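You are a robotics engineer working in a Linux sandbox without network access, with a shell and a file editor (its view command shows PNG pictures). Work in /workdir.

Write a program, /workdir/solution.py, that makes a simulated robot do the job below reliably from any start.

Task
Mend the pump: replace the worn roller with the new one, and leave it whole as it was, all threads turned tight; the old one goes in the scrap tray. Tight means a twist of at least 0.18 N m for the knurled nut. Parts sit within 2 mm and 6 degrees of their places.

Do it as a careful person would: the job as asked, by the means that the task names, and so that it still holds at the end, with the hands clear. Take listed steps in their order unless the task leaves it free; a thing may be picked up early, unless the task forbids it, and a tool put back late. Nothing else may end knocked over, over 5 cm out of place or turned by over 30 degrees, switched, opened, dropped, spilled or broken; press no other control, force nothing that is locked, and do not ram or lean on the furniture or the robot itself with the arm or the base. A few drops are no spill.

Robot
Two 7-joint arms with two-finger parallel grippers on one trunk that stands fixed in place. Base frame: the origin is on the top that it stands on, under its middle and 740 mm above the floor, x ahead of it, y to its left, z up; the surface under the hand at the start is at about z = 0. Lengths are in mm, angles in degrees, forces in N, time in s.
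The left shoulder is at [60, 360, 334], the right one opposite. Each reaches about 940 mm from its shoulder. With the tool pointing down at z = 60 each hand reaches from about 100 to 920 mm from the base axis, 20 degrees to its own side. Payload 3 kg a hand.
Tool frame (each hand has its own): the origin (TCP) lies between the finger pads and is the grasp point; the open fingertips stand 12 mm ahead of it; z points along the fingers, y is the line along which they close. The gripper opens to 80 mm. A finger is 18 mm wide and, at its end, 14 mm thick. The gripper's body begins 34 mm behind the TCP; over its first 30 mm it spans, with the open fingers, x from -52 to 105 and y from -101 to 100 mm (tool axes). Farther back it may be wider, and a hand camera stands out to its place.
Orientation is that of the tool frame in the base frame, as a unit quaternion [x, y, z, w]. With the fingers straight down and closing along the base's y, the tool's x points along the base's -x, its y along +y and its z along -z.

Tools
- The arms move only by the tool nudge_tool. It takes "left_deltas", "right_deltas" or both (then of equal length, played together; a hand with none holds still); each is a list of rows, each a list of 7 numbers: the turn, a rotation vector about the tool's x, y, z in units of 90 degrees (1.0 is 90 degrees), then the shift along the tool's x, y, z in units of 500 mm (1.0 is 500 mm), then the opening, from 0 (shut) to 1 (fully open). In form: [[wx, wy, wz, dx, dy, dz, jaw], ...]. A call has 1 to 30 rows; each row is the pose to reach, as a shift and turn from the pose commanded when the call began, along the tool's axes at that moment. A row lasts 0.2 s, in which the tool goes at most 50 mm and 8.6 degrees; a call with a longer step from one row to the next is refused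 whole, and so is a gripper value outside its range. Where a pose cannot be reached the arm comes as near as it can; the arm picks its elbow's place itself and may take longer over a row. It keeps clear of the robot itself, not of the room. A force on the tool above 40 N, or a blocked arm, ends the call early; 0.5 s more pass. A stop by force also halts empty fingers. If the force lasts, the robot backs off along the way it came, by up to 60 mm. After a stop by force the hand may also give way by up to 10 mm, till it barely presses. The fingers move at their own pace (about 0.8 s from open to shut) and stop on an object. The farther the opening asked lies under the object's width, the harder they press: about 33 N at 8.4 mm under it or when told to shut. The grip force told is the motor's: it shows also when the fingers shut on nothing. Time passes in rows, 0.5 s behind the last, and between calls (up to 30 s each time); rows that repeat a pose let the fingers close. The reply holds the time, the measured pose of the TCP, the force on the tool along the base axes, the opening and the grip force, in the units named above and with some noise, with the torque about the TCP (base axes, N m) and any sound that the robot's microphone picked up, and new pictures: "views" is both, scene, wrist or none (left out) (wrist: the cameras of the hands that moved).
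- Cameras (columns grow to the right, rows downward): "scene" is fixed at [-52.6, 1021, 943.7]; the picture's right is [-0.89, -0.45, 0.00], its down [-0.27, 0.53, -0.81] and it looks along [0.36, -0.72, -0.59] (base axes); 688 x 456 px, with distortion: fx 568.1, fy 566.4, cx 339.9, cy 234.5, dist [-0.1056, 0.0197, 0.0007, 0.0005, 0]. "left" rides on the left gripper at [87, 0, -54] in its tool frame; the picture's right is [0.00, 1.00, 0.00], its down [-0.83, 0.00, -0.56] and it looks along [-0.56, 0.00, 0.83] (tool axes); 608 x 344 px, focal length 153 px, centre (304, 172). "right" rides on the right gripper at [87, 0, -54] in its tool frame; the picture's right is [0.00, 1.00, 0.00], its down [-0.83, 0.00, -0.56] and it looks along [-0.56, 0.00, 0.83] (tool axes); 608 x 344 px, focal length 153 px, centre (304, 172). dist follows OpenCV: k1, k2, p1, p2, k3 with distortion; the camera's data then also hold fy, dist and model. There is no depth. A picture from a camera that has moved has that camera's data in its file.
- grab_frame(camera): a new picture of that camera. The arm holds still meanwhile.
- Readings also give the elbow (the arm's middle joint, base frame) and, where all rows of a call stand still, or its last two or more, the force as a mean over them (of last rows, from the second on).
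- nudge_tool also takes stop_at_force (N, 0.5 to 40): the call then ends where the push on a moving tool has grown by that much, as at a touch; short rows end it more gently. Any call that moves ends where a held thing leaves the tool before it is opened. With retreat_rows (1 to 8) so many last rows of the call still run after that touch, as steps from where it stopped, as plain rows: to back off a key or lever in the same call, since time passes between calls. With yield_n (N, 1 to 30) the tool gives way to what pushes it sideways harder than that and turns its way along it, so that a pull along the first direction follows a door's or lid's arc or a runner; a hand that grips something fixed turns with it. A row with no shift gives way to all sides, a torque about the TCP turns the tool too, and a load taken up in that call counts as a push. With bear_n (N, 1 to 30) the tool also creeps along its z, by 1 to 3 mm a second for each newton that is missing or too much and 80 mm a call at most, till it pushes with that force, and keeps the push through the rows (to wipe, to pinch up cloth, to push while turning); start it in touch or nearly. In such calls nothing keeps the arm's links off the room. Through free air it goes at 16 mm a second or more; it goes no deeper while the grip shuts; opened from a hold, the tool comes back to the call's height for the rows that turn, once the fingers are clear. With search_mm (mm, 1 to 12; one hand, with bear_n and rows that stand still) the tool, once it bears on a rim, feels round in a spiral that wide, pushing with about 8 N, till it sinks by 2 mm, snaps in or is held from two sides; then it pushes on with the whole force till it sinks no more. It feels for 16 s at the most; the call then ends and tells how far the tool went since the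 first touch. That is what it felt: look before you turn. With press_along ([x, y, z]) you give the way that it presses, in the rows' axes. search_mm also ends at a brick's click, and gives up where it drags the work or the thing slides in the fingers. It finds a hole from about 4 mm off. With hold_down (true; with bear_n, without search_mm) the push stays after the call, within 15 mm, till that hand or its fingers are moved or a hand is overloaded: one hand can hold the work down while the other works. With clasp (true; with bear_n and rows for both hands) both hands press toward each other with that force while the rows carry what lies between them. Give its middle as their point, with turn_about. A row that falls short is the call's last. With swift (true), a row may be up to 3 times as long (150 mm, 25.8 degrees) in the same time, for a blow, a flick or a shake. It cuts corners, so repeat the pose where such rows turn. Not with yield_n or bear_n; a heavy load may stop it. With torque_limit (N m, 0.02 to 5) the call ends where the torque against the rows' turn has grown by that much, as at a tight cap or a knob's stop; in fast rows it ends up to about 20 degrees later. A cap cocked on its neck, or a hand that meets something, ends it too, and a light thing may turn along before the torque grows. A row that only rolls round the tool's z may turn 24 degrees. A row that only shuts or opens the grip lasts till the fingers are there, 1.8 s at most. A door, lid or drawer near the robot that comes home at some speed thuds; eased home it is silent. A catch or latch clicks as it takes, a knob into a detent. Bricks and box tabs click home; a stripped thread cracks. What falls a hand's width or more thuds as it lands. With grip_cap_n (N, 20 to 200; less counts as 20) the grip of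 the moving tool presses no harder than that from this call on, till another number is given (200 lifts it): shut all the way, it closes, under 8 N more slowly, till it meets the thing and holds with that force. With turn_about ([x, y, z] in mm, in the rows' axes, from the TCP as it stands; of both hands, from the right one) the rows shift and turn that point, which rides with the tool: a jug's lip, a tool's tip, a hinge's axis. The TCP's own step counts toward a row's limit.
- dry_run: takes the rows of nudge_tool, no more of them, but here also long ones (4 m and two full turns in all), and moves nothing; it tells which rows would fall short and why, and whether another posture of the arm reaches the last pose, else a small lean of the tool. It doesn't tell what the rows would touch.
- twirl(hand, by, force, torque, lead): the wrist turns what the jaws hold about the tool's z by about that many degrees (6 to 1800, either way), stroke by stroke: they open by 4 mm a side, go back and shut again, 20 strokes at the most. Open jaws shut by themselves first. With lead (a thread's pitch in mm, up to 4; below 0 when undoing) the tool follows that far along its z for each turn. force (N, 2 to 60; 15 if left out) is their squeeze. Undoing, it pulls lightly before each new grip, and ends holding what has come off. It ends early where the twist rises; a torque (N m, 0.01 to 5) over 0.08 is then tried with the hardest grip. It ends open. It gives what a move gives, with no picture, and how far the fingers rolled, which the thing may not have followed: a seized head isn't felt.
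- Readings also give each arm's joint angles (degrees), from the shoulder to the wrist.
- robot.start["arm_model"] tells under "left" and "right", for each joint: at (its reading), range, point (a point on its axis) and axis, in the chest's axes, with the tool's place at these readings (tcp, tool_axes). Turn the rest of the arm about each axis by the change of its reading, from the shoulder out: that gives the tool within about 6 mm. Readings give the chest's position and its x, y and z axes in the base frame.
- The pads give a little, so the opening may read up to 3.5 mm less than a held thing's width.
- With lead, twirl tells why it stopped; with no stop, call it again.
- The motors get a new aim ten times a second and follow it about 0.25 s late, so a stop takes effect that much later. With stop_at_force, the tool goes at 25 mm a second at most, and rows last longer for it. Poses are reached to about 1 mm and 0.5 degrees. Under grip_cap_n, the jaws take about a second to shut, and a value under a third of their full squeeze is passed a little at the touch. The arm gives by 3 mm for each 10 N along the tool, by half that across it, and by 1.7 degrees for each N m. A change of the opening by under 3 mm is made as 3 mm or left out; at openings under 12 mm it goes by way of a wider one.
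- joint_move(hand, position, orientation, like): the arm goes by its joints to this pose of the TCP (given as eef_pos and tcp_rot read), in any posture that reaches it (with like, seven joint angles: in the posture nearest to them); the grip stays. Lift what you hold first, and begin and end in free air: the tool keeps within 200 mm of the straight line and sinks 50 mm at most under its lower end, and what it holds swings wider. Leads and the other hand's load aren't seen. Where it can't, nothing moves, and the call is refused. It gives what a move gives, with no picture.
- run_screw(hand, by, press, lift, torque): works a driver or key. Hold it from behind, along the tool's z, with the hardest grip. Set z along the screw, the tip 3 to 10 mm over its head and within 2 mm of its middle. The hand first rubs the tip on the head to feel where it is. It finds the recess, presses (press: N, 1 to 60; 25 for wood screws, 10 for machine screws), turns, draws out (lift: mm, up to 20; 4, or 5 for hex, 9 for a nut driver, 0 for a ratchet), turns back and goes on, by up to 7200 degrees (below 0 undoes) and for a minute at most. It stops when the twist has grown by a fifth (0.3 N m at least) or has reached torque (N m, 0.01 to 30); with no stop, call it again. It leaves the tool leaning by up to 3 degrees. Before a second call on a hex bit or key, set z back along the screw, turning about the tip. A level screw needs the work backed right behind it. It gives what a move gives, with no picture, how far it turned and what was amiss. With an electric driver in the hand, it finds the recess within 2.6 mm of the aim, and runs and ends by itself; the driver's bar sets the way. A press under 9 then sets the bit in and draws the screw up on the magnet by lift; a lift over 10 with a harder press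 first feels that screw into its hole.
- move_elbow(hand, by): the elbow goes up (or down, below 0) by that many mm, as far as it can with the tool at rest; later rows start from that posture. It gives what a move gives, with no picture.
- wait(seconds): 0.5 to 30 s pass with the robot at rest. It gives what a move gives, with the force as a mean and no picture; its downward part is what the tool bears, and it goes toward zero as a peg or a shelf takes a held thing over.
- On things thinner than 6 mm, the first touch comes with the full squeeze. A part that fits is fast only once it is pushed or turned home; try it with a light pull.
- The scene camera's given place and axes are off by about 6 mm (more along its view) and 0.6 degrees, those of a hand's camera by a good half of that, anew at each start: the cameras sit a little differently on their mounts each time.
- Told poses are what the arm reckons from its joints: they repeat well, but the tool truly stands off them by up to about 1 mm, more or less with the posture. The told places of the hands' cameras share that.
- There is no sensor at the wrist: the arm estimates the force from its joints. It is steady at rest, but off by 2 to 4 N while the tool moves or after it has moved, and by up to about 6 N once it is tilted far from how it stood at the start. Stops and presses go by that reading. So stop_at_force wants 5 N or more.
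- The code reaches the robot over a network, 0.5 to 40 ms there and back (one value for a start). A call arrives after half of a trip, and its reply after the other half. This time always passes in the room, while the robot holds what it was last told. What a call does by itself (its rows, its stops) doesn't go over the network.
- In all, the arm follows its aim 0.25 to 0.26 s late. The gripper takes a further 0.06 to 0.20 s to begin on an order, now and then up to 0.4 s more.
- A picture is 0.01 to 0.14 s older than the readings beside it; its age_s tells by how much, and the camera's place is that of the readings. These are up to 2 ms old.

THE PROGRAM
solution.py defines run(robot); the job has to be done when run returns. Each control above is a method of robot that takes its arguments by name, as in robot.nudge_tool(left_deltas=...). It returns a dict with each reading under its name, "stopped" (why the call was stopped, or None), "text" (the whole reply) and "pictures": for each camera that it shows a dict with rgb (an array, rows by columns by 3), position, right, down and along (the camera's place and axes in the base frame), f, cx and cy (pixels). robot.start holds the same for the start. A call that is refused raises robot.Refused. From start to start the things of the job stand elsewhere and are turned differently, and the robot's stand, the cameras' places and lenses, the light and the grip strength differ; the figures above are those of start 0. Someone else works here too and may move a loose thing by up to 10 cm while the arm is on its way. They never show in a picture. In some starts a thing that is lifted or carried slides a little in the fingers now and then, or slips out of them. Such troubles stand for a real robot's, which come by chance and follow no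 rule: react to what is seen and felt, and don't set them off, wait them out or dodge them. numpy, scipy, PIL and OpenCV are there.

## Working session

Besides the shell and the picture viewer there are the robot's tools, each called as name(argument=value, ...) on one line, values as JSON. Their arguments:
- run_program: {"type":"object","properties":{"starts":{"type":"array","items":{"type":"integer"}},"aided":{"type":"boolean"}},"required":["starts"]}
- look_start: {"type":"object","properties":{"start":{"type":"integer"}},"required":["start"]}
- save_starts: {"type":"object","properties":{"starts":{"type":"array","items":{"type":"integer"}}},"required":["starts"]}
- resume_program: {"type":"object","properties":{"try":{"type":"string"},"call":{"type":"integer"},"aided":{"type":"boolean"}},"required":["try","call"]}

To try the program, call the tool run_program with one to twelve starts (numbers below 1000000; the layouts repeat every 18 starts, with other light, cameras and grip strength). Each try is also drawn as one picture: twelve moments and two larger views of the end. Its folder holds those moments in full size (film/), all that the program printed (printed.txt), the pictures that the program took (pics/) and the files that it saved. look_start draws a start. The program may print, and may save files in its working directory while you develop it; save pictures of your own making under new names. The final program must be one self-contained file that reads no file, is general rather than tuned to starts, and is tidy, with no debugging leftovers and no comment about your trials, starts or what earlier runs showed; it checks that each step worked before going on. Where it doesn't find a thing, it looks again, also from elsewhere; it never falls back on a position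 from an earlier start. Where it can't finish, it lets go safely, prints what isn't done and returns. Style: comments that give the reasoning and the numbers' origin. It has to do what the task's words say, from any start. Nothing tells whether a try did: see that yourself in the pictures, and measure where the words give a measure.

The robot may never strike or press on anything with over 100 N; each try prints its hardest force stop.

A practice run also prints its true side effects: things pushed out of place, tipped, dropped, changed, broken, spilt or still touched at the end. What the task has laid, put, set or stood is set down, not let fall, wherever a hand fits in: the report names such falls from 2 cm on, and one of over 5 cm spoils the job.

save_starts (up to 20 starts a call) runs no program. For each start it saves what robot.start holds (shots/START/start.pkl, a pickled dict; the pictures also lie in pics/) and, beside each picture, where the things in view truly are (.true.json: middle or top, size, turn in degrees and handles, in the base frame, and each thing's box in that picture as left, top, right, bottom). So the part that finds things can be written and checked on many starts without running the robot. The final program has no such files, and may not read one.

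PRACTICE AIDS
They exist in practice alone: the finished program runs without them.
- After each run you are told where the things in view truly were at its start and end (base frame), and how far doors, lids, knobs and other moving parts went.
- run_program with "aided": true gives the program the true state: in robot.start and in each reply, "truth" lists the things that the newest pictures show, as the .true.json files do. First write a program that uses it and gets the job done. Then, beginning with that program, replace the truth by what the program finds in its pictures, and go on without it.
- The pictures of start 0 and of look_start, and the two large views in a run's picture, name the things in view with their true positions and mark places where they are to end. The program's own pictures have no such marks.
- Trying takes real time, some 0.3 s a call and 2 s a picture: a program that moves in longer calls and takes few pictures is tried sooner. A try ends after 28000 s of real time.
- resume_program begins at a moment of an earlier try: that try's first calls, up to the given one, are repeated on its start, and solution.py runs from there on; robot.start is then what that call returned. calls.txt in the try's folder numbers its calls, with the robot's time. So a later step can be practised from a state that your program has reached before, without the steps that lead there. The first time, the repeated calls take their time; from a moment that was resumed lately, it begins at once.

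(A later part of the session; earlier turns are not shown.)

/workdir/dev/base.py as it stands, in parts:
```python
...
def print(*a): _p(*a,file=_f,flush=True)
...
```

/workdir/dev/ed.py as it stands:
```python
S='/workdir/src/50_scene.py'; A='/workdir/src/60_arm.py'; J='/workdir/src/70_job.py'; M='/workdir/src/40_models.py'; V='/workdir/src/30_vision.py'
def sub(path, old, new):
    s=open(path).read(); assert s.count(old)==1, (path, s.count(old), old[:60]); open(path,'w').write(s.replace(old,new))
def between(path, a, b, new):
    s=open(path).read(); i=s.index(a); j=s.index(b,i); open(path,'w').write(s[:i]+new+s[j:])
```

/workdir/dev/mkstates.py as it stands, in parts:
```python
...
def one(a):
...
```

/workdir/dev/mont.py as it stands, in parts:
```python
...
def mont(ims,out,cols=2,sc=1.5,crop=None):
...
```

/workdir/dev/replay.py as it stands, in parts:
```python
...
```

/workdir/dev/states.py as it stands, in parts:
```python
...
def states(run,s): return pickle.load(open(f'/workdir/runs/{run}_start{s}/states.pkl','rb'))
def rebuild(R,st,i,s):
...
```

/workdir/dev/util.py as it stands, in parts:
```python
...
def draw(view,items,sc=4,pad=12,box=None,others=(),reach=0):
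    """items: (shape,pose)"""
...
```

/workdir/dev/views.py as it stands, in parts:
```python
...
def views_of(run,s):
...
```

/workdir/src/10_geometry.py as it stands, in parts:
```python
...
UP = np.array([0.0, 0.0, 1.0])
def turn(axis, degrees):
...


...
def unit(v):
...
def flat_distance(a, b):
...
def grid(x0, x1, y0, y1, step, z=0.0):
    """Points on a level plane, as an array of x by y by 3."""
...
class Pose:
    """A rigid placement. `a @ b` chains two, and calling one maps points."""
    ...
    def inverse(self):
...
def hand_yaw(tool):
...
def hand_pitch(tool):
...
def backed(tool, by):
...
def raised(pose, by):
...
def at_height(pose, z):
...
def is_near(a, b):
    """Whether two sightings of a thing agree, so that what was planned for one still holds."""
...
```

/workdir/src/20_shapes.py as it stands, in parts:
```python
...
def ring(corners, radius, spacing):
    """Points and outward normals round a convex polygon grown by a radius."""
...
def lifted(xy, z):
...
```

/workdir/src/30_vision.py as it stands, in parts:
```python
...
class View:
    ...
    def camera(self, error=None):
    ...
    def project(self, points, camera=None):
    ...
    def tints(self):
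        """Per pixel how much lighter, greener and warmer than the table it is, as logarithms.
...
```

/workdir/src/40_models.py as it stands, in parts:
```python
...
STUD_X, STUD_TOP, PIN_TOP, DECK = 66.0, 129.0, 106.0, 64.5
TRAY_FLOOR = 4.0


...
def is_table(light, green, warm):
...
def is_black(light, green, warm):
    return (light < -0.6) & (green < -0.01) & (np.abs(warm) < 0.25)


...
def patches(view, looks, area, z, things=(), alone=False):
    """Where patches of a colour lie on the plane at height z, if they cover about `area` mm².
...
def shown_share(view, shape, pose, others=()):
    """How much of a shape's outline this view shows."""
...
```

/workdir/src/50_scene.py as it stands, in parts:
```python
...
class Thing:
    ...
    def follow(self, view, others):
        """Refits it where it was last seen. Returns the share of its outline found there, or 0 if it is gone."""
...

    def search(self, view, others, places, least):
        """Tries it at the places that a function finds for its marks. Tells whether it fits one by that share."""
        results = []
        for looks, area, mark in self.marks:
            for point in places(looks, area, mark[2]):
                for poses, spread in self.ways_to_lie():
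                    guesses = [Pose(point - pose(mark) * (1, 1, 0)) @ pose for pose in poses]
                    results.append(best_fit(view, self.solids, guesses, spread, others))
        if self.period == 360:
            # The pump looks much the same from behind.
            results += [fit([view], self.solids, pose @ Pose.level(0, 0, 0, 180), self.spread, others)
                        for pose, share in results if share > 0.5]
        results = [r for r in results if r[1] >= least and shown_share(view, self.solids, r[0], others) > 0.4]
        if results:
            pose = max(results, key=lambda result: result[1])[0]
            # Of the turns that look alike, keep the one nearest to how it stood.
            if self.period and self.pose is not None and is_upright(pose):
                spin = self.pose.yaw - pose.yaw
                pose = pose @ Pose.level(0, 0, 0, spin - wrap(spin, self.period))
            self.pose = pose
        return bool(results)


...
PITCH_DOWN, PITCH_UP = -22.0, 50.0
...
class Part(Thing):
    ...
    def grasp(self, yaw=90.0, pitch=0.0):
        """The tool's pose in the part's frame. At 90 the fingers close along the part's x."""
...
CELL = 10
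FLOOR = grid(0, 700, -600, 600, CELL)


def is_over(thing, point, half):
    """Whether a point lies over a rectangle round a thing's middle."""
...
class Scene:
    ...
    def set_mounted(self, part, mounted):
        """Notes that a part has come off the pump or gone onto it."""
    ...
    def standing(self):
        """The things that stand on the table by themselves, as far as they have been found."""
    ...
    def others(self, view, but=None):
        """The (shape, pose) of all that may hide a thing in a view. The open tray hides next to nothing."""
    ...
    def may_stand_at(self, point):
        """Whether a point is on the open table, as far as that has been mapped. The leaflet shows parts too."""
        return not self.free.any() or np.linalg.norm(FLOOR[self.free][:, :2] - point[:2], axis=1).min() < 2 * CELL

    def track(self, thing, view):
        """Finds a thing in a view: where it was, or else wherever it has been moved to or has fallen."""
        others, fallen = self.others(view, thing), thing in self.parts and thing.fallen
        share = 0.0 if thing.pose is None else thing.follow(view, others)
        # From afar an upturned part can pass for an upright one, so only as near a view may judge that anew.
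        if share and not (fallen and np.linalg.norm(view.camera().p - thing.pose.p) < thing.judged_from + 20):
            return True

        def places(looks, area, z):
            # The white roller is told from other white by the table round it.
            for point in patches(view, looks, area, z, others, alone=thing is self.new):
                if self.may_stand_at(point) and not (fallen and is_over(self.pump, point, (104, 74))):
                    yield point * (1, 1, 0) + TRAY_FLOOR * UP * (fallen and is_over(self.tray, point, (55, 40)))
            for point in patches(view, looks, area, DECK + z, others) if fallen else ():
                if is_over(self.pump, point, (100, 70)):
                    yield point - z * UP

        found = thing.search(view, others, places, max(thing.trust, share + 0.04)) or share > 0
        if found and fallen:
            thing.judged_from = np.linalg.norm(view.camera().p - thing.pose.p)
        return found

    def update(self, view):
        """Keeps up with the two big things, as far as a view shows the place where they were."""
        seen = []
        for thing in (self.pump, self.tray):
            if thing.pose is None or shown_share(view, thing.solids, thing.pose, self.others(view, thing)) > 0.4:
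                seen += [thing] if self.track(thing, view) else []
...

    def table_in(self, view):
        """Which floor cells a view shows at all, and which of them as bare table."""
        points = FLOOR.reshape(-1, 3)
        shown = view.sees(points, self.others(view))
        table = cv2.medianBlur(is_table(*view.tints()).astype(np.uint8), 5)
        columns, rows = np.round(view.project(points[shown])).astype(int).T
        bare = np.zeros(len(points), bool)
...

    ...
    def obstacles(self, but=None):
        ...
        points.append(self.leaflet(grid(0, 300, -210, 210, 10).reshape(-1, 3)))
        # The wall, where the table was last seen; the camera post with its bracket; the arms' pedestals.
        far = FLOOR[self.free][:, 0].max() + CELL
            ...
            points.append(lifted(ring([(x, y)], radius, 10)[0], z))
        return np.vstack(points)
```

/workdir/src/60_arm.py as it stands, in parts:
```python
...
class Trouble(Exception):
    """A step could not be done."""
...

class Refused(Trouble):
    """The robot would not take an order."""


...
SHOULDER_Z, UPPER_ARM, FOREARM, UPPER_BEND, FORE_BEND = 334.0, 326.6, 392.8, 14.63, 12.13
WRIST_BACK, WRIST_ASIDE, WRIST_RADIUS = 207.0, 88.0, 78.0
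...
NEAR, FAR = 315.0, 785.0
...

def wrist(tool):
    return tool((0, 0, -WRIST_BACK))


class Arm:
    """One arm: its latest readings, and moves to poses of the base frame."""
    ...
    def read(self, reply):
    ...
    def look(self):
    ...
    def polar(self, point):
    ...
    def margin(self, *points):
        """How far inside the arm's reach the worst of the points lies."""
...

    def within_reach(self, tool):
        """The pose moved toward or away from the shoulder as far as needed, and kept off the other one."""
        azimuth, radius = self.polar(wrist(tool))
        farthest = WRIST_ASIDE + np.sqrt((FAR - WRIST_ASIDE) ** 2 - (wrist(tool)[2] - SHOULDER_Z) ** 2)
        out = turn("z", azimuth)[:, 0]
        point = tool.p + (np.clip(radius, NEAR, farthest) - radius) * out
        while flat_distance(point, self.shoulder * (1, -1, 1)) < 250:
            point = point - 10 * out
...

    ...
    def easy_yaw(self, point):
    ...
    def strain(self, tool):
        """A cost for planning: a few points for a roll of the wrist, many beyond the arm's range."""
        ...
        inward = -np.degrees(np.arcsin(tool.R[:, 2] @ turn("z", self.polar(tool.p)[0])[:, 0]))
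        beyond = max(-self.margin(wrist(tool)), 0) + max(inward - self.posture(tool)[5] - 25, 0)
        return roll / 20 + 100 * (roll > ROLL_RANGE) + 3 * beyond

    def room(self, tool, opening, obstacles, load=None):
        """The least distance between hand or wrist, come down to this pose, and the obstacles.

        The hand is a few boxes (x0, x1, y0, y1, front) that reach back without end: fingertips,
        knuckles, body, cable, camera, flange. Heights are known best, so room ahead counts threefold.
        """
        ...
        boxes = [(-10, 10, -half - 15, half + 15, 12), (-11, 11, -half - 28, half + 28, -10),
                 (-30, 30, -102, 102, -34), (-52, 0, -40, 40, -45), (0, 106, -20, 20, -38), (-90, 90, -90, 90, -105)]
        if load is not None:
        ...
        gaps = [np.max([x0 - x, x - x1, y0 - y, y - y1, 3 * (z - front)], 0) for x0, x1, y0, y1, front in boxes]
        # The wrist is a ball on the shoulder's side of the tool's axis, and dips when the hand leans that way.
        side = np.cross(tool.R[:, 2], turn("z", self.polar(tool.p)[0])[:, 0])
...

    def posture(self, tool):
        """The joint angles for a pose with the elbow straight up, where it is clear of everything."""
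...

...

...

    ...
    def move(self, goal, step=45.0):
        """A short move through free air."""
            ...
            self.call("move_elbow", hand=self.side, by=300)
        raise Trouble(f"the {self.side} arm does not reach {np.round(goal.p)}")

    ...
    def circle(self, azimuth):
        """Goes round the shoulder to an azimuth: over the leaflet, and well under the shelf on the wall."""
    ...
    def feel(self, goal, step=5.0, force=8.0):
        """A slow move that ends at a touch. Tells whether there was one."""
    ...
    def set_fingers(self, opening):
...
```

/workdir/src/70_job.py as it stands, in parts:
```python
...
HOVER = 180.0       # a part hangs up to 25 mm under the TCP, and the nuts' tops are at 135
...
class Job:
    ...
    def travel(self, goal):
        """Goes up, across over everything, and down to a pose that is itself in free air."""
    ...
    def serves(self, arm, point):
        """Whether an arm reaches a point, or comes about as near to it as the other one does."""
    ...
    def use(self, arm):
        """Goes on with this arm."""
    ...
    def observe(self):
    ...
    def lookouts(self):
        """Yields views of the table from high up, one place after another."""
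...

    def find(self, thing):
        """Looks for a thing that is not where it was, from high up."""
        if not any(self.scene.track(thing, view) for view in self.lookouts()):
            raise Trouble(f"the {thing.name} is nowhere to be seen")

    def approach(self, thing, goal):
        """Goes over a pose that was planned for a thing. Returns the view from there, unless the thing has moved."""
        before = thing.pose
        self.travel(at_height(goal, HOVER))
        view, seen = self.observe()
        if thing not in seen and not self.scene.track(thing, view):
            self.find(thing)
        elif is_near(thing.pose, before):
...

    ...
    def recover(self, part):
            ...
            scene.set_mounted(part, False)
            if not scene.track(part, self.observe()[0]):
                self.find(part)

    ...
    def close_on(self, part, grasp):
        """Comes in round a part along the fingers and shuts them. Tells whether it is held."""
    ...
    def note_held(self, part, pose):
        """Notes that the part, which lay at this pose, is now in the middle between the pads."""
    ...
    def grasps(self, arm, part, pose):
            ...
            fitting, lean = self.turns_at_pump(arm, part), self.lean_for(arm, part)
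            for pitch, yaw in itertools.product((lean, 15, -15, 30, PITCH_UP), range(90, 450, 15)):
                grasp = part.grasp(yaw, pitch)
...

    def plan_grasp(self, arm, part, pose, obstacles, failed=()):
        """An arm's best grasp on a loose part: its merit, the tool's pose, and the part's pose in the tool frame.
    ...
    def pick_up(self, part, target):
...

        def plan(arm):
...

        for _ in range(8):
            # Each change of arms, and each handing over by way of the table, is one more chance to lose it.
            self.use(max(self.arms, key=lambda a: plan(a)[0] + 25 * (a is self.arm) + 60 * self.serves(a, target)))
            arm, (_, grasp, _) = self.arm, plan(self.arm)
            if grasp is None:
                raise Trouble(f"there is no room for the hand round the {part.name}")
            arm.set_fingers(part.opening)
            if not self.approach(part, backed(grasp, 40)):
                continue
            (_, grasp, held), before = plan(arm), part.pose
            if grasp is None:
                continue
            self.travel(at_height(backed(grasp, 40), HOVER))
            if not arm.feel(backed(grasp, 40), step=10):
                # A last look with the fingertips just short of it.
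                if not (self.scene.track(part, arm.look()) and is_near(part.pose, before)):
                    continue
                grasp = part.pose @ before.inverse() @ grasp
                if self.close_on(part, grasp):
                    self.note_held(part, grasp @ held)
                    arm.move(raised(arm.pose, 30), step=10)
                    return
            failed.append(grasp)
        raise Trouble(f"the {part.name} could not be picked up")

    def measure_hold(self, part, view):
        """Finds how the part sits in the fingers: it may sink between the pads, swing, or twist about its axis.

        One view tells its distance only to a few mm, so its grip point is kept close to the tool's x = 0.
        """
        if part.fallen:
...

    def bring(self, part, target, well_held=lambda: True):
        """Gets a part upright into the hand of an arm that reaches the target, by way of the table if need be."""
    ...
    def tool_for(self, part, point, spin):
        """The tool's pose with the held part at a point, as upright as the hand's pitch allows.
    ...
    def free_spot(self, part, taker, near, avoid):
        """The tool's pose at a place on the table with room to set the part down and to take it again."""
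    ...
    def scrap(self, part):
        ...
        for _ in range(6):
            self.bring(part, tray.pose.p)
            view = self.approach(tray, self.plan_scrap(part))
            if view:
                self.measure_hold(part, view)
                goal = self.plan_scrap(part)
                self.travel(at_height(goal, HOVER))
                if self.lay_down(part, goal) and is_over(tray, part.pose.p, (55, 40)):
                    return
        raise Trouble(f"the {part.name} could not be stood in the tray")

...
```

```bash
cd /workdir && dev/lg 023 127 330 387 135 | grep -v "follow pump\|follow scrap\|joint\|= search" | cut -c1-128 | head -70
```

```text
330 530.1 = follow worn roller view330 ([459.4 50.4 10.5 y155.1 t90.0] 0.92)
331 536.6 . l 13 stop=8.0 [444.9 20. 53.6] y-114.9 t25.0 F [-1.6 0.3 0.4] Tz -0.04 g 42.9/0 q [-13 126 -27 -44] 
332 536.6 = follow worn roller view332 ([458.8 49.8 10.5 y154.5 t90.0] 0.81)
332 536.6 close_on worn roller [451.4 34.5 17.0 y64.5 t155.0]
333 538.0 . l 2 [444.4 19.3 52.7] y-115.4 t25.1 F [-1.1 1.7 -0.7] Tz -0.10 g 42.9/0 q [-13 126 -27 -45] 
334 540.1 . l 8 stop=8.0 [451.1 33.7 17. ] y-115.8 t25.0 F [-0.8 0.8 1.2] Tz -0.11 g 42.9/0 q [-14 126 -29 -44] 
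335 541.0 . l 2 [450.9 35.5 17.3] y-115.4 t25.0 F [-1.6 -0.5 0.6] Tz -0.11 g 42.9/0 q [-14 126 -29 -44] 
336 542.0 . l 2 [451.9 34.8 17.3] y-115.4 t25.0 F [-1.7 -0.1 0.2] Tz -0.11 g 42.9/0 q [-14 126 -28 -44] 
337 543.3 . l 2 [451.9 34.8 17.2] y-115.9 t25.0 F [-1.8 0.2 2.1] Tz -0.04 g 18.6/36 q [-14 126 -29 -44] 
337 543.3 = close_on True
338 544.8 . l 5 [451.6 34.2 46.9] y-115.8 t25.0 F [-1. 0.5 0.2] Tz -0.31 g 18.6/36 q [-14 127 -29 -45] 
338 544.8 set_aside worn roller left [366.1 -32. 0. ]
338 544.8 free_spot worn roller left [366.1 -32. 0. ] ()
338 544.8 = free_spot [353.7 -301.1 23.8 y9.4 t158.0]
339 547.0 . l 7 [452.3 33.9 180.6] y-115.8 t25.0 F [0.4 0.5 0.5] Tz -0.02 g 18.6/36 q [-12 128 -27 -51] 
340 547.9 . l 2 [452.8 33.9 215.6] y-115.6 t24.9 F [-1.1 1.1 0.4] Tz -0.14 g 18.6/36 q [-12 127 -26 -53] 
342 551.6 . l 3 [353.5 -301.2 180.2] y-170.4 t21.9 F [-1.3 1.7 -1.3] Tz 0.20 g 18.6/36 q [14 73 12 -113] 
343 551.6 = measure_hold view343 worn roller grip-point [-10.5 0.1 2.5] axis [-51.9 0.4 -24.2] yaw -269.9 0.81
343 551.6 lay_down worn roller [353.7 -301.1 23.8 y9.4 t158.0]
344 552.6 . l 2 [353.5 -301.2 179.9] y-170.8 t22.2 F [-2.1 1.6 -1.8] Tz 0.19 g 18.6/36 q [14 73 12 -114] 
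345 558.9 . l 15 stop=8.0 [353.8 -300.9 34. ] y-170.5 t22.1 F [-0.6 1.7 -0.3] Tz 0.17 g 18.6/36 q [12 71 12 -117] 
346 560.9 . l 13 stop=6 [354. -300.8 25.5] y-170.5 t22.1 F [0.1 1.1 1.4] Tz 0.17 g 18.6/36 q [12 70 12 -117] stopped in row 7: T
346 560.9 release worn roller
347 562.2 . l 2 [354. -300.8 25.4] y-170.5 t22.1 F [0.1 0.9 0.7] Tz 0.16 g 42.6/0 q [12 70 12 -117] 
348 563.5 . l 4 [353.6 -300.7 61. ] y-170.5 t22.1 F [-2. 1.8 0.2] Tz 0.17 g 42.6/0 q [13 72 11 -116] 
349 563.5 = follow worn roller view349 ([360.0 -301.4 0.0 y99.6 t0.0] 0.40)
349 563.5 = lay_down True
349 563.5 pick_up worn roller [366.1 -32. 0. ]
350 564.9 . l 2 [353.6 -300.7 60.8] y-170.5 t22.1 F [-2. 1.9 0.1] Tz 0.17 g 42.6/0 q [13 72 11 -116] 
350 564.9 approach worn roller [356.8 -300.4 54.1 y8.8 t158.0]
351 566.4 . l 5 [357.2 -300.3 179.8] y-171.0 t22.0 F [-0.3 1.8 1.4] Tz 0.09 g 42.6/0 q [15 73 11 -114] 
352 566.4 = follow worn roller view352 ([325.6 -305.4 10.5 y-80.2 t90.0] 0.98)
353 572.0 . l 13 stop=8.0 [356.6 -299.8 54.1] y-170.5 t22.0 F [-3.3 1.3 -0.2] Tz 0.23 g 42.6/0 q [13 72 11 -117] 
354 572.0 = follow worn roller view354 ([325.0 -305.8 10.5 y-80.8 t90.0] 0.82)
354 572.0 close_on worn roller [341.8 -303.1 17.0 y9.2 t158.0]
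355 573.3 . l 2 [356.9 -300.5 54. ] y-170.5 t22.0 F [-3. 1. 0.2] Tz -0.01 g 42.6/0 q [13 72 11 -117] 
356 575.6 . l 9 stop=8.0 [341.5 -302.4 16.9] y-170.8 t21.8 F [-1. 1.3 0.1] Tz 0.23 g 42.6/0 q [14 72 10 -116] 
357 577.0 . l 2 [341.5 -302.4 17. ] y-170.8 t21.8 F [-1. 1.3 0.3] Tz 0.23 g 18.6/36 q [14 72 10 -116] 
357 577.0 = close_on True
358 578.5 . l 5 [341.3 -303.2 47.1] y-170.9 t21.8 F [-0.9 0.8 -1.3] Tz -0.05 g 18.6/36 q [14 73 10 -116] 
358 578.5 set_aside worn roller left [366.1 -32. 0. ]
358 578.5 free_spot worn roller left [366.1 -32. 0. ] ()
358 578.5 = free_spot [340.1 600.9 21.2 y-94.4 t130.0]
359 582.5 . l 7 [342.1 -303.3 180.6] y-170.8 t21.8 F [-1.5 1.8 -0.9] Tz -0.07 g 18.6/36 q [14 74 11 -113] 
360 584.0 . l 5 [341.8 -302.9 329.4] y-170.8 t21.8 F [-2.6 0.7 -0.3] Tz 0.15 g 18.6/36 q [16 62 10 -108] 
363 591.8 . l 7 [341.2 600.7 179.4] y85.4 t49.9 F [-3.3 1. -0.9] Tz 0.20 g 18.6/37 q [-48 132 32 12] 
364 591.8 = measure_hold view364 worn roller grip-point [10. -0. 3.] axis [53.2 -0. -21.3] yaw -89.7 0.74
364 591.8 free_spot worn roller left [366.1 -32. 0. ] ([340. 600. 0.])
364 591.8 = free_spot [399.7 580.9 21.2 y-72.1 t130.0]
365 595.9 . l 2 [341. 600.9 215.3] y85.5 t50.0 F [-2.4 0.8 -1.5] Tz -0.08 g 18.6/36 q [-49 131 28 16] 
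367 599.4 . l 3 [399.2 580.7 179.9] y-251.7 t50.0 F [-1.4 1.6 -2.5] Tz -0.08 g 18.6/36 q [6 138 42 31] 
368 599.4 = measure_hold view368 worn roller grip-point [10. -0. 3.] axis [53.2 -0. -21.3] yaw -89.7 0.76
368 599.4 free_spot worn roller left [366.1 -32. 0. ] ([340. 600. 0.] [400. 580. 0.])
368 599.4 = free_spot [480.5 -20.8 21.2 y122.9 t130.0]
369 604.6 . l 5 [399.7 580.2 330.7] y-251.7 t50.0 F [-1.8 0.6 -1.6] Tz -0.28 g 18.6/36 q [4 133 40 43] 
372 611.6 . l 7 [480. -20.8 179.6] y-57.4 t50.1 F [-2.1 1.6 1.5] Tz 0.06 g 18.6/36 q [-10 72 -4 -15] 
373 611.6 = measure_hold view373 worn roller grip-point [10. -0. 3.] axis [53.2 -0. -21.3] yaw -89.7 0.96
373 611.6 free_spot worn roller left [366.1 -32. 0. ] ([340. 600. 0.] [400. 580. 0.] [480. -20. 0.])
373 611.6 = free_spot [379.8 520.9 21.2 y-78.4 t130.0]
374 616.5 . l 5 [478.9 -20.6 330.8] y-57.4 t50.1 F [-1.5 1.3 0.3] Tz 0.19 g 18.6/36 q [-10 59 -6 -18] 
377 622.2 . l 6 [379.8 520.6 180.3] y-258.6 t49.8 F [-3.7 0.6 -2.1] Tz 0.11 g 18.6/36 q [-34 146 42 28] 
378 622.2 = measure_hold view378 worn roller grip-point [10. -0. 3.] axis [53.2 -0. -21.3] yaw -89.7 0.67
378 622.2 free_spot worn roller left [366.1 -32. 0. ] ([340. 600. 0.] [400. 580. 0.] [480. -20. 0.] [380. 520. 0.])
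378 622.2 = free_spot [500.9 -219.6 21.2 y-157.8 t130.0]
379 627.1 . l 5 [379.3 521.5 330.1] y-258.5 t49.9 F [-1.2 1.1 -0.7] Tz -0.32 g 18.6/36 q [-32 141 32 49] 
382 634.5 . l 7 [502.1 -219.8 180.6] y22.2 t50.0 F [-2.4 1.4 -1.5] Tz 0.21 g 18.6/36 q [22 50 25 62] 
383 634.5 = measure_hold view383 worn roller grip-point [10. -0. 3.] axis [53.2 -0. -21.3] yaw -89.7 0.82
383 634.5 free_spot worn roller left [366.1 -32. 0. ] ([340. 600. 0.] [400. 580. 0.] [480. -20. 0.] [380. 520. 0.])
383 634.5 = free_spot [280.6 -180.8 21.2 y127.2 t130.0]
384 638.5 . l 2 [501.1 -219. 215.1] y22.2 t50.1 F [-0.7 0.8 -0.6] Tz 0.14 g 18.6/36 q [23 51 26 64] 
```

```bash
cd /workdir && python3 - <<'E'
exec(open('dev/ed.py').read())
sub(M,'''    return (light < -0.6) & (green < -0.01) & (np.abs(warm) < 0.25)
''','''    """A shadow keeps the table's green; but the darker a pixel, the less its tint tells."""
    return (light < -0.6) & (green < -0.07 - 0.1 * light) & (np.abs(warm) < 0.3)
''')
# ---- scene
sub(S,'''    def search(self, view, others, places, least):
        """Tries it at the places that a function finds for its marks. Tells whether it fits one by that share."""
''','''    def search(self, view, others, places, possible, least):
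        """Tries it at the `places` of its marks. Tells whether it fits a `possible` pose by the share `least`."""
''')
sub(S,'''        results = [r for r in results if r[1] >= least and shown_share(view, self.solids, r[0], others) > 0.4]
''','''        results = [(pose, share) for pose, share in results
                   if share >= least and shown_share(view, self.solids, pose, others) > 0.4 and possible(pose)]
''')
sub(S,'''        """Whether a point is on the open table, as far as that has been mapped. The leaflet shows parts too."""
''','''        """Whether a point is on the open table, as far as that has been mapped."""
''')
between(S,'        def places(looks, area, z):','        if found and fallen:','''        def places(looks, area, z):
            alone = thing is self.new       # the white roller is told from other white by the table round it
            for point in patches(view, looks, area, z, others, alone):
                if self.may_stand_at(point) and not (fallen and is_over(self.pump, point, (104, 74))):
                    yield point * (1, 1, 0) + TRAY_FLOOR * UP * (fallen and is_over(self.tray, point, (55, 40)))
            for point in patches(view, looks, area, DECK + z, others, alone) if fallen else ():
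                if is_over(self.pump, point, (100, 70)):
                    yield point - z * UP

        def possible(pose):
            """A part fits many a blot in one of its ways to lie. But nothing else can be within its radius."""
            if not fallen:
                return True
            obstacles = self.obstacles(thing)
            beside = obstacles[obstacles[:, 2] > pose(thing.hull)[:, 2].min() + 5] - pose((0, 0, thing.length / 2))
            return np.linalg.norm(beside[:, :2], axis=1).min() > 9

        found = thing.search(view, others, places, possible, max(thing.trust, share + 0.04)) or share > 0
''')
between(S,'        # The wall, where','        return np.vstack(points)','''        wall = FLOOR[self.free][:, 0].max() + CELL
        points.append(grid(wall, wall, -600, 600, CELL, 300).reshape(-1, 3))
        for x, y, radius, height in FIXTURES:
            points += [lifted(ring([(x, y)], r, 10)[0], height) for r in range(radius, 0, -15)]
''')
sub(S,'''FLOOR = grid(0, 700, -600, 600, CELL)
''','''FLOOR = grid(0, 700, -600, 600, CELL)
# The robot's own parts on the table (x, y, radius, height): the arms' pedestals, the post's foot, bracket and pole.
FIXTURES = (60, 360, 105, 200), (60, -360, 105, 200), (0, 0, 52, 60), (35, 0, 30, 100), (0, 0, 35, 300)
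''')
# ---- arm
sub(A,'''class Refused(Trouble):
    """The robot would not take an order."""
''','''class Refused(Trouble):
    """The robot would not take an order, or could not reach the pose."""
''')
sub(A,'''raise Trouble(f"the {self.side} arm does not reach''','''raise Refused(f"the {self.side} arm does not reach''')
sub(A,'''def wrist(tool):
    return tool((0, 0, -WRIST_BACK))


''','')
between(A,'    def within_reach(self','        while flat_distance','''    def wrist(self, tool):
        """The wrist's middle: behind the TCP, and beside the tool's axis on the shoulder's side."""
        side = np.cross(tool.R[:, 2], turn("z", self.polar(tool.p)[0])[:, 0])
        return tool((0, 0, -WRIST_BACK)) + WRIST_ASIDE * unit(np.cross(tool.R[:, 2], side))

    def within_reach(self, tool):
        """The pose moved toward or away from the shoulder as far as needed, and kept off the other one."""
        wrist = self.wrist(tool)
        azimuth, radius = self.polar(wrist)
        farthest = np.sqrt((FAR - WRIST_ASIDE) ** 2 - (wrist[2] - SHOULDER_Z) ** 2)
        out = turn("z", azimuth)[:, 0]
        point = tool.p + (np.clip(radius, NEAR - WRIST_ASIDE, farthest) - radius) * out
''')
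sub(A,'''        beyond = max(-self.margin(wrist(tool)), 0) + max(inward''','''        beyond = flat_distance(self.within_reach(tool).p, tool.p) + max(inward''')
between(A,'''        # The wrist is a ball''','    def posture','''        # The wrist is a ball, which dips when the hand leans toward the shoulder.
        return np.min([*gaps, 3 * (np.linalg.norm(near - self.wrist(tool), axis=1) - WRIST_RADIUS)], initial=99.0)

''')
sub(A,'''        azimuth, radius = self.polar(wrist(tool))
        out, up = radius - WRIST_ASIDE, wrist(tool)[2] - SHOULDER_Z
''','''        wrist = self.wrist(tool)
        (azimuth, out), up = self.polar(wrist), wrist[2] - SHOULDER_Z
''')
E
grep -n "wrist(" src/*.py; cat > dev/t_plan.py <<'E'
exec(open('/workdir/dev/states.py').read())
def show(t): return None if t is None else f'{t.p.round()} yaw {hand_yaw(t):.0f} pitch {hand_pitch(t):.0f}'
for s,name in [(120,'knurled nut 2'),(121,'knurled nut 1'),(122,'knurled nut 2'),(123,'new roller'),(125,'new roller'),(126,'knurled nut 1'),(128,'knurled nut 1'),(129,'worn roller'),(130,'knurled nut 1')]:
    R=rec('023',s); st=states('023',s); log=open(f'runs/023_start{s}/log.txt').read()
    d=[int(l.split()[0]) for l in log.split('\n') if ' DROP ' in l][-1] if s!=123 else 391
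    last=None; print('==',s,name)
    for i in [i for i in st if i!='end' and i>d][:4]:
        job,v=rebuild(R,st,i,s); p=[q for q in job.scene.parts if q.name==name][0]; p.pose=None; p.fallen=s!=123; job.scene.set_mounted(p,False); p.held=None
        f=job.scene.track(p,v); print('  ',i,f and (p.pose.p.round(),round(p.pose.tilt)),[(t['centre'],t['tilt']) for t in v.truth if t['name'].split()[0] in name and t['centre'][2]<40 and 'plate' not in t['name']])
        if f and last is None: last=job,p
    if last:
        job,p=last
        for a in job.arms:
            m,t,h=job.plan_grasp(a,p,p.pose,job.scene.obstacles(p)); print('    plan',a.side,round(m,1),show(t),t and round(a.room(t,p.opening,job.scene.obstacles(p))),t and round(a.strain(t)))
E
OMP_NUM_THREADS=1 python3 dev/t_plan.py
```

```text
src/60_arm.py:69:    def wrist(self, tool):
src/60_arm.py:76:        wrist = self.wrist(tool)
src/60_arm.py:119:        return np.min([*gaps, 3 * (np.linalg.norm(near - self.wrist(tool), axis=1) - WRIST_RADIUS)], initial=99.0)
src/60_arm.py:123:        wrist = self.wrist(tool)
== 120 knurled nut 2
   195 False [([420.0, 360.0, 9.0], 0), ([331.0, -155.0, 17.0], 90)]
   198 False [([420.0, 360.0, 9.0], 0), ([331.0, -155.0, 17.0], 90)]
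== 121 knurled nut 1
   119 (array([ 397., -203.,   13.]), 90) [([406.0, -200.0, 11.0], 45)]
   122 (array([ 414., -200.,    7.]), 54) [([406.0, -200.0, 11.0], 45)]
   130 (array([ 417., -189.,    7.]), 54) [([406.0, -200.0, 11.0], 45)]
   132 (array([ 417., -191.,    7.]), 54) [([406.0, -200.0, 11.0], 45)]
    plan left -9.6 [ 403. -192.   17.] yaw -118 pitch 0 13 1
    plan right -37.3 [ 403. -192.   17.] yaw 62 pitch 0 13 0
== 122 knurled nut 2
   238 False [([400.0, 100.0, 9.0], 0), ([550.0, 107.0, 13.0], 90)]
   247 (array([543., 101.,   7.]), 54) [([400.0, 100.0, 9.0], 0), ([550.0, 107.0, 13.0], 90)]
   249 (array([561., 101.,  13.]), 90) [([400.0, 100.0, 9.0], 0), ([550.0, 107.0, 13.0], 90)]
   251 (array([557., 108.,   7.]), 54) [([400.0, 100.0, 9.0], 0), ([550.0, 107.0, 13.0], 90)]
    plan left -83.1 [547. 107.  17.] yaw 22 pitch -22 6 5
    plan right -81.7 [547. 107.  17.] yaw 22 pitch -22 6 3
== 123 new roller
   393 (array([90., 74.,  0.]), 0) [([90.0, 75.0, 13.0], 0)]
   403 (array([321., -15.,   0.]), 0) [([90.0, 75.0, 13.0], 0)]
   405 (array([ 393., -205.,    0.]), 0) [([90.0, 75.0, 13.0], 0)]
   407 False [([90.0, 75.0, 13.0], 0)]
    plan left -inf None None None
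    plan right -inf None None None
== 125 new roller
   326 False []
   327 False []
   330 False []
== 126 knurled nut 1
   504 (array([381., 174.,   0.]), 0) [([380.0, 174.0, 9.0], 0), ([359.0, 320.0, 9.0], 0)]
    plan left -46.7 [381. 174.  17.] yaw 45 pitch 50 16 6
    plan right -51.6 [381. 174.  17.] yaw 45 pitch 30 7 3
== 128 knurled nut 1
   117 (array([400., 104.,   0.]), 0) []
   126 (array([391., 113.,   7.]), 54) []
   129 (array([382., 109.,  13.]), 90) []
   131 (array([386., 101.,  13.]), 90) []
    plan left -inf None None None
    plan right -inf None None None
== 129 worn roller
   292 (array([ 387., -207.,   14.]), 90) [([261.0, -236.0, 13.0], 0), ([386.0, -194.0, 14.0], 90)]
   301 False [([261.0, -236.0, 13.0], 0), ([386.0, -194.0, 14.0], 90)]
   303 (array([ 391., -187.,   14.]), 90) [([261.0, -236.0, 13.0], 0), ([386.0, -194.0, 14.0], 90)]
   305 (array([ 391., -188.,   14.]), 90) [([261.0, -236.0, 13.0], 0), ([386.0, -194.0, 14.0], 90)]
    plan left -111.5 [ 385. -195.   21.] yaw -171 pitch 0 2 3
    plan right -111.3 [ 385. -195.   21.] yaw 9 pitch 0 2 3
== 130 knurled nut 1
   120 False []
   129 (array([ 429., -131.,   13.]), 90) []
   131 (array([404., 264.,  82.]), 180) []
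   133 False []
    plan left -25.3 [ 425. -120.   17.] yaw -71 pitch -22 3 1
    plan right -55.0 [ 426. -123.   17.] yaw 19 pitch 0 41 3
```

```bash
cd /workdir && python3 - <<'E'
exec(open('dev/ed.py').read())
sub(S,'''            """A part fits many a blot in one of its ways to lie. But nothing else can be within its radius."""
            if not fallen:
                return True
''','''            """A small part fits many a blot, but it cannot be where something else is."""
            if thing not in self.parts or self.leaflet is None:
                return True
''')
E
cat > dev/t_123.py <<'E'
exec(open('/workdir/dev/states.py').read())
R=rec('023',123); st=states('023',123); job,v=rebuild(R,st,393,123); sc=job.scene; p=sc.new; p.pose=Pose((90,74,0)); print(sc.pump.pose.p,sc.pump.pose.yaw)
ob=sc.obstacles(p); post=np.linalg.norm(ob[:,:2],axis=1)<80; ped=np.linalg.norm(ob[:,:2]-(60,360),axis=1)<106
for a in job.arms:
    rows=[]
    for pitch in (0,15,-15,30,50):
        for yaw in range(0,360,15):
            t=p.pose@p.grasp(yaw,pitch); r=[round(a.room(t,p.opening,ob[m])) for m in (post,ped,~post&~ped)]
            rows.append((min(r),pitch,yaw,r,round(a.strain(t))))
    print(a.side); [print('  ',r) for r in sorted(rows,reverse=True)[:6]]
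E
python3 dev/t_123.py
```

```text
[276.33 173.37  -0.91] -150.77810326796126
left
   (-3, 15, 15, [-3, 53, 18], 194)
   (-4, 30, 345, [-4, 67, 0], 6)
   (-4, 15, 0, [-4, 79, 6], 51)
   (-4, -15, 180, [-4, 79, -2], 47)
   (-8, -15, 195, [9, 53, -8], 88)
   (-9, 0, 225, [-9, 99, 3], 83)
right
   (-1, -15, 240, [14, 12, -1], 5)
   (-3, 15, 15, [-3, 77, 18], 6)
   (-4, 30, 345, [-4, 67, 0], 107)
   (-4, 15, 0, [-4, 79, 6], 7)
   (-4, -15, 180, [-4, 79, -2], 2)
   (-8, -15, 225, [21, 29, -8], 5)
```

```bash
cd /workdir && cat > dev/t_post.py <<'E'
exec(open('/workdir/dev/views.py').read())
ims=[]
for s,ids in [(123,(385,)),(130,(120,)),(128,(117,))]:
    R,log,V=views_of('023',s)
    for i in ids:
        v=V[i]; im=cv2.resize(v.d['rgb'],None,fx=2,fy=2,interpolation=cv2.INTER_CUBIC)
        def pts(P,c):
            P=np.array(P,float); ok=(P-v.camera().p)@v.camera().R[:,2]>20
            for p in (v.project(P[ok])+.5)*2-.5:
                if abs(p).max()<3000: cv2.circle(im,(int(p[0]*16),int(p[1]*16)),14,c,-1,cv2.LINE_AA,4)
        for (x,y,r,z),c in zip(((0,0,52,45),(35,0,30,95),(0,0,22,160),(-15,0,22,220)),((255,0,0),(0,255,0),(0,255,255),(255,255,0))): pts(lifted(ring([(x,y)],r,3)[0],z),c)
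        ims.append(im[150:600,700:])
mont(ims,'/tmp/m.png',3,1)
E
python3 dev/t_post.py
```

```text
(no output)
```

View /tmp/m.png

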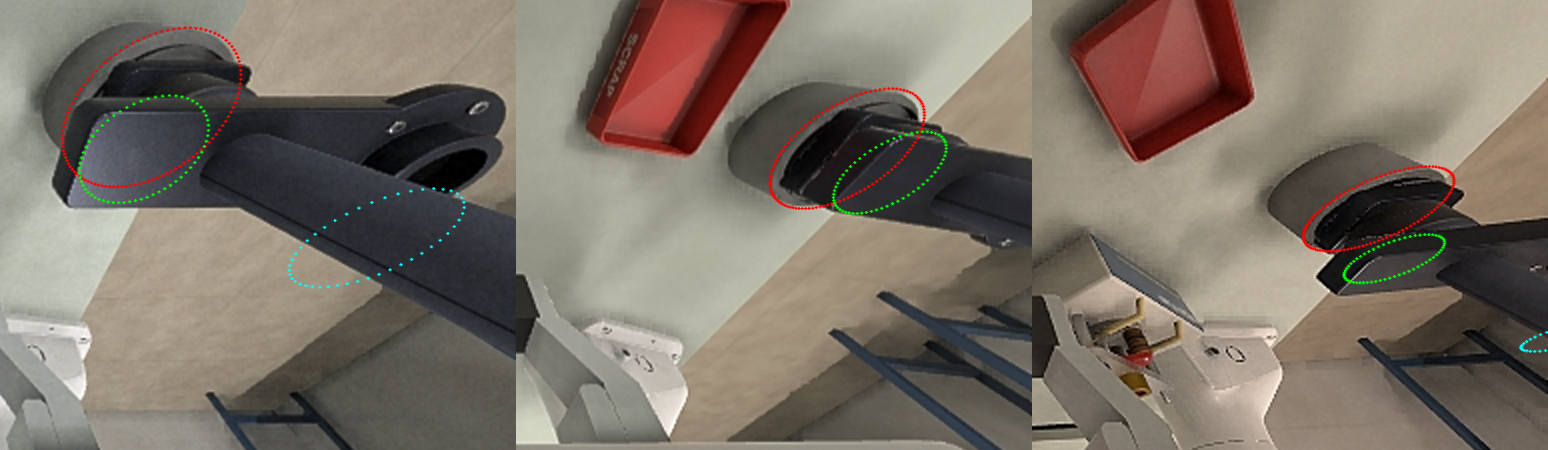

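```bash
cd /workdir && python3 - <<'E'
exec(open('dev/ed.py').read())
sub(S,'(0, 0, 52, 60), (35, 0, 30, 100), (0, 0, 35, 300)','(0, 0, 52, 45), (38, 0, 36, 97), (-8, 0, 22, 300)')
sub(A,'''knuckles, body, cable, camera, flange. Heights are known best, so room ahead counts threefold.''','''knuckles, body, cable, camera; then comes the round flange. Heights are known best, so room ahead
        counts threefold.''')
sub(A,''', (0, 106, -20, 20, -38), (-90, 90, -90, 90, -105)]''',''', (0, 106, -20, 20, -38)]''')
sub(A,'''        # The wrist is a ball''','''        gaps.append(np.maximum(np.hypot(x, y) - 90, 3 * (z + 105)))
        # The wrist is a ball''')
E
python3 dev/t_123.py; cat > dev/t_mover.py <<'E'
exec(open('/workdir/dev/states.py').read())
from multiprocessing import Pool
def one(a):
    run,s=a; R=rec(run,s); st=states(run,s); out=[]; rng=np.random.default_rng(s); seen=set()
    for l in open(f'runs/{run}_start{s}/log.txt'):
        m=re.match(r' *(\d+) .* pick_up (.*?) \[',l)
        if not m or m[2] in seen: continue
        ids=[i for i in st if i!='end' and i>int(m[1])]
        if not ids: continue
        job,v=rebuild(R,st,ids[0],s); sc=job.scene; p=[q for q in sc.parts if q.name==m[2]][0]
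        if p.fallen: continue
        seen.add(m[2]); ob=sc.obstacles(p); K=KDTree(ob[:,:2]); k=0
        while k<5:
            po=Pose(p.pose.p+turn('z',rng.uniform(0,360))@(rng.uniform(50,100),0,0),p.pose.R)
            gap=K.query(po(p.hull)[:,:2])[0].min()
            if gap<15 or is_over(sc.pump,po.p,(100,70)) or is_over(sc.tray,po.p,(60,45)): continue
            k+=1; pl=[job.plan_grasp(a,p,po,ob) for a in job.arms]; b=int(pl[1][0]>pl[0][0]); t=pl[b][1]
            out.append((s,p.name,po.p[:2].round(),round(gap),round(max(pl[b][0],-999)),t and round(hand_pitch(t)),t and round(job.arms[b].strain(t))))
    return out
A=[(f[5:8],int(f.split('start')[1])) for f in sorted(glob.glob('runs/02[12]_start*'))][:18]
with Pool(2) as P: r=sum(P.map(one,A),[])
print(len(r),'none',sum(e[4]==-999 for e in r),'strained',sum((e[6] or 0)>20 for e in r),'awkward',sum(e[4]<-20 for e in r))
for e in r:
    if e[4]==-999 or e[6]>20: print(e)
E
OMP_NUM_THREADS=1 OPENBLAS_NUM_THREADS=1 python3 dev/t_mover.py
```

```text
[276.33 173.37  -0.91] -150.77810326796126
left
   (2, 15, 15, [2, 53, 22], 194)
   (2, 0, 240, [2, 99, 7], 83)
   (2, 0, 15, [2, 99, 42], 189)
   (1, 0, 225, [1, 99, 3], 83)
   (-2, 30, 0, [17, 79, -2], 6)
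   (-3, 15, 0, [-3, 79, 24], 51)
right
   (8, -15, 255, [14, 26, 8], 6)
   (3, 30, 60, [8, 9, 3], 4)
   (2, 15, 15, [2, 77, 22], 6)
   (2, 0, 240, [2, 99, 7], 5)
   (2, 0, 15, [2, 99, 42], 6)
   (2, -15, 270, [5, 24, 2], 107)
455 none 5 strained 14 awkward 63
(100, 'new roller', array([170., 245.]), 44, -999, None, None)
(100, 'new roller', array([160., 139.]), 98, -15, 0, 35)
(100, 'new roller', array([129., 137.]), 118, -40, 0, 60)
(102, 'new roller', array([ 256., -209.]), 41, -12, 0, 32)
(102, 'new roller', array([ 198., -218.]), 82, -59, 30, 22)
(102, 'knurled nut 2', array([ 331., -378.]), 114, -11, 0, 31)
(105, 'new roller', array([176.,  83.]), 18, -999, None, None)
(105, 'bridge', array([ 363., -369.]), 135, -16, 0, 36)
(105, 'bridge', array([ 343., -371.]), 114, -2, 0, 22)
(106, 'new roller', array([126.,   5.]), 42, -999, None, None)
(106, 'new roller', array([130.,  -1.]), 46, -999, None, None)
(106, 'new roller', array([138.,   2.]), 54, -999, None, None)
(106, 'knurled nut 1', array([ 344., -378.]), 94, -24, 0, 44)
(107, 'new roller', array([ 190., -160.]), 48, -48, 0, 66)
(98, 'bridge', array([356., 409.]), 85, -26, 0, 46)
(108, 'roller plate', array([ 353., -451.]), 177, -6, 0, 26)
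(111, 'new roller', array([ 182., -238.]), 57, -80, 50, 40)
(111, 'roller plate', array([ 363., -382.]), 38, -14, 0, 34)
(112, 'bridge', array([175., 213.]), 31, -80, 50, 40)
```

```bash
cd /workdir && python3 - <<'E'
exec(open('dev/ed.py').read())
sub(A,'''class Refused(Trouble):''','''class Stuck(Trouble):
    """A loose part lies where the hand cannot take it."""


class Refused(Trouble):''')
between(J,'    def find(self, thing):','    def approach','''    def find(self, thing):
        """Looks for a thing that is not where it was, from high up; if it can, till two views agree."""
        sightings = []
        for view in self.lookouts():
            if self.scene.track(thing, view):
                if any(flat_distance(thing.pose.p, point) < 20 for point in sightings):
                    return
                sightings.append(thing.pose.p)
        if not sightings:
            raise Trouble(f"the {thing.name} is nowhere to be seen")

''')
sub(J,'''            if not scene.track(part, self.observe()[0]):
''','''            if not (scene.track(part, self.observe()[0]) and flat_distance(part.pose.p, arm.pose.p) < 100):
''')
sub(J,'(lean, 15, -15, 30, PITCH_UP)','(lean, 15, -15, 30, PITCH_DOWN, PITCH_UP)')
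between(J,'''            # Each change of arms''','    def measure_hold','''            # Each change of arms, and each handing over by way of the table, is one more chance to lose it.
            arm = max(self.arms, key=lambda a: plan(a)[0] + 25 * (a is self.arm) + 60 * self.serves(a, target))
            grasp = plan(arm)[1]
            if grasp is None:
                raise Stuck(f"there is no room for the hand round the {part.name}")
            self.use(arm)
            arm.set_fingers(part.opening)
            with contextlib.suppress(Refused):
                view = self.approach(part, backed(grasp, 40))
                if view and part.fallen:
                    self.scene.check_round(part, view)
                (_, grasp, held), before = plan(arm), part.pose
                if not (view and grasp):
                    continue
                self.travel(at_height(backed(grasp, 40), HOVER))
                if not arm.feel(backed(grasp, 40), step=10):
                    # A last look with the fingertips just short of it.
                    if not (self.scene.track(part, arm.look()) and is_near(part.pose, before)):
                        continue
                    grasp = part.pose @ before.inverse() @ grasp
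                    if self.close_on(part, grasp):
                        break
            failed.append(grasp)
        else:
            raise Stuck(f"the {part.name} could not be picked up")
        self.note_held(part, grasp @ held)
        arm.move(raised(arm.pose, 30), step=10)

''')
sub(S,'''    def table_in(self, view):''','''    def check_round(self, fallen, view):
        """Looks at the parts next to one that has fallen: it may have knocked them away or over."""
        for part in self.standing():
            if part in self.parts and part is not fallen and flat_distance(part.pose.p, fallen.pose.p) < 120:
                if not part.follow(view, self.others(view, part)):
                    part.fallen, part.judged_from = True, np.inf
                    self.track(part, view)

    def table_in(self, view):''')
sub(J,'''            self.bring(part, tray.pose.p)
            view = self.approach''','''            try:
                self.bring(part, tray.pose.p)
            except Stuck:
                if not is_over(tray, part.pose.p, TRAY_INSIDE):
                    raise
                print(f"The {part.name} fell into the tray, and lies too near its wall to be stood up.")
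                return
            view = self.approach''')
sub(J,'is_over(tray, part.pose.p, (55, 40))','is_over(tray, part.pose.p, TRAY_INSIDE)')
sub(S,'is_over(self.tray, point, (55, 40))','is_over(self.tray, point, TRAY_INSIDE)')
sub(M,'TRAY_FLOOR = 4.0\n','TRAY_FLOOR, TRAY_INSIDE = 4.0, (55, 40)\n')
E
cat > dev/t_127.py <<'E'
exec(open('/workdir/dev/states.py').read())
R=rec('023',127); st=states('023',127); ims=[]
for i,pt in ((364,(340,600)),(368,(400,580)),(373,(480,-20)),(378,(380,520)),(383,(500,-220)),(387,(280,-180))):
    job,v=rebuild(R,st,i,127); sc=job.scene; p=sc.worn; arm=job.arm; point=np.array([*pt,0.])
    spot=job.tool_for(p,point,hand_yaw(arm.pose)-arm.easy_yaw(point)); shown,bare=sc.table_in(v); o=(spot@p.held)(p.hull)[:,:2]
    print(i,'in_way',sum(np.linalg.norm(o-c[:2],axis=1).min()<22 for c in FLOOR[shown&~bare]),'room',arm.room(spot,p.opening,sc.obstacles(p),p))
    im=draw(v,[(p.solids,spot@p.held),(p.solids,v.tool@p.held)],sc=1,box=(0,0,608,344)); im[~is_table(*v.tints())]//=2; ims.append(im)
    if i==364:
        t=job.free_spot(p,arm,sc.tray.pose.p,[]); print(t.p,hand_yaw(t),hand_pitch(t))
mont(ims,'/tmp/m.png',3,1)
E
python3 dev/t_127.py
```

```text
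364 in_way 5 room 99.0
[340.12 580.94  21.24] 83.15722658736905 50.0
368 in_way 4 room 99.0
373 in_way 6 room -47.488198816292574
378 in_way 5 room 56.45986900654424
383 in_way 5 room -85.8348610589401
387 in_way 4 room 4.9731583181226995
```

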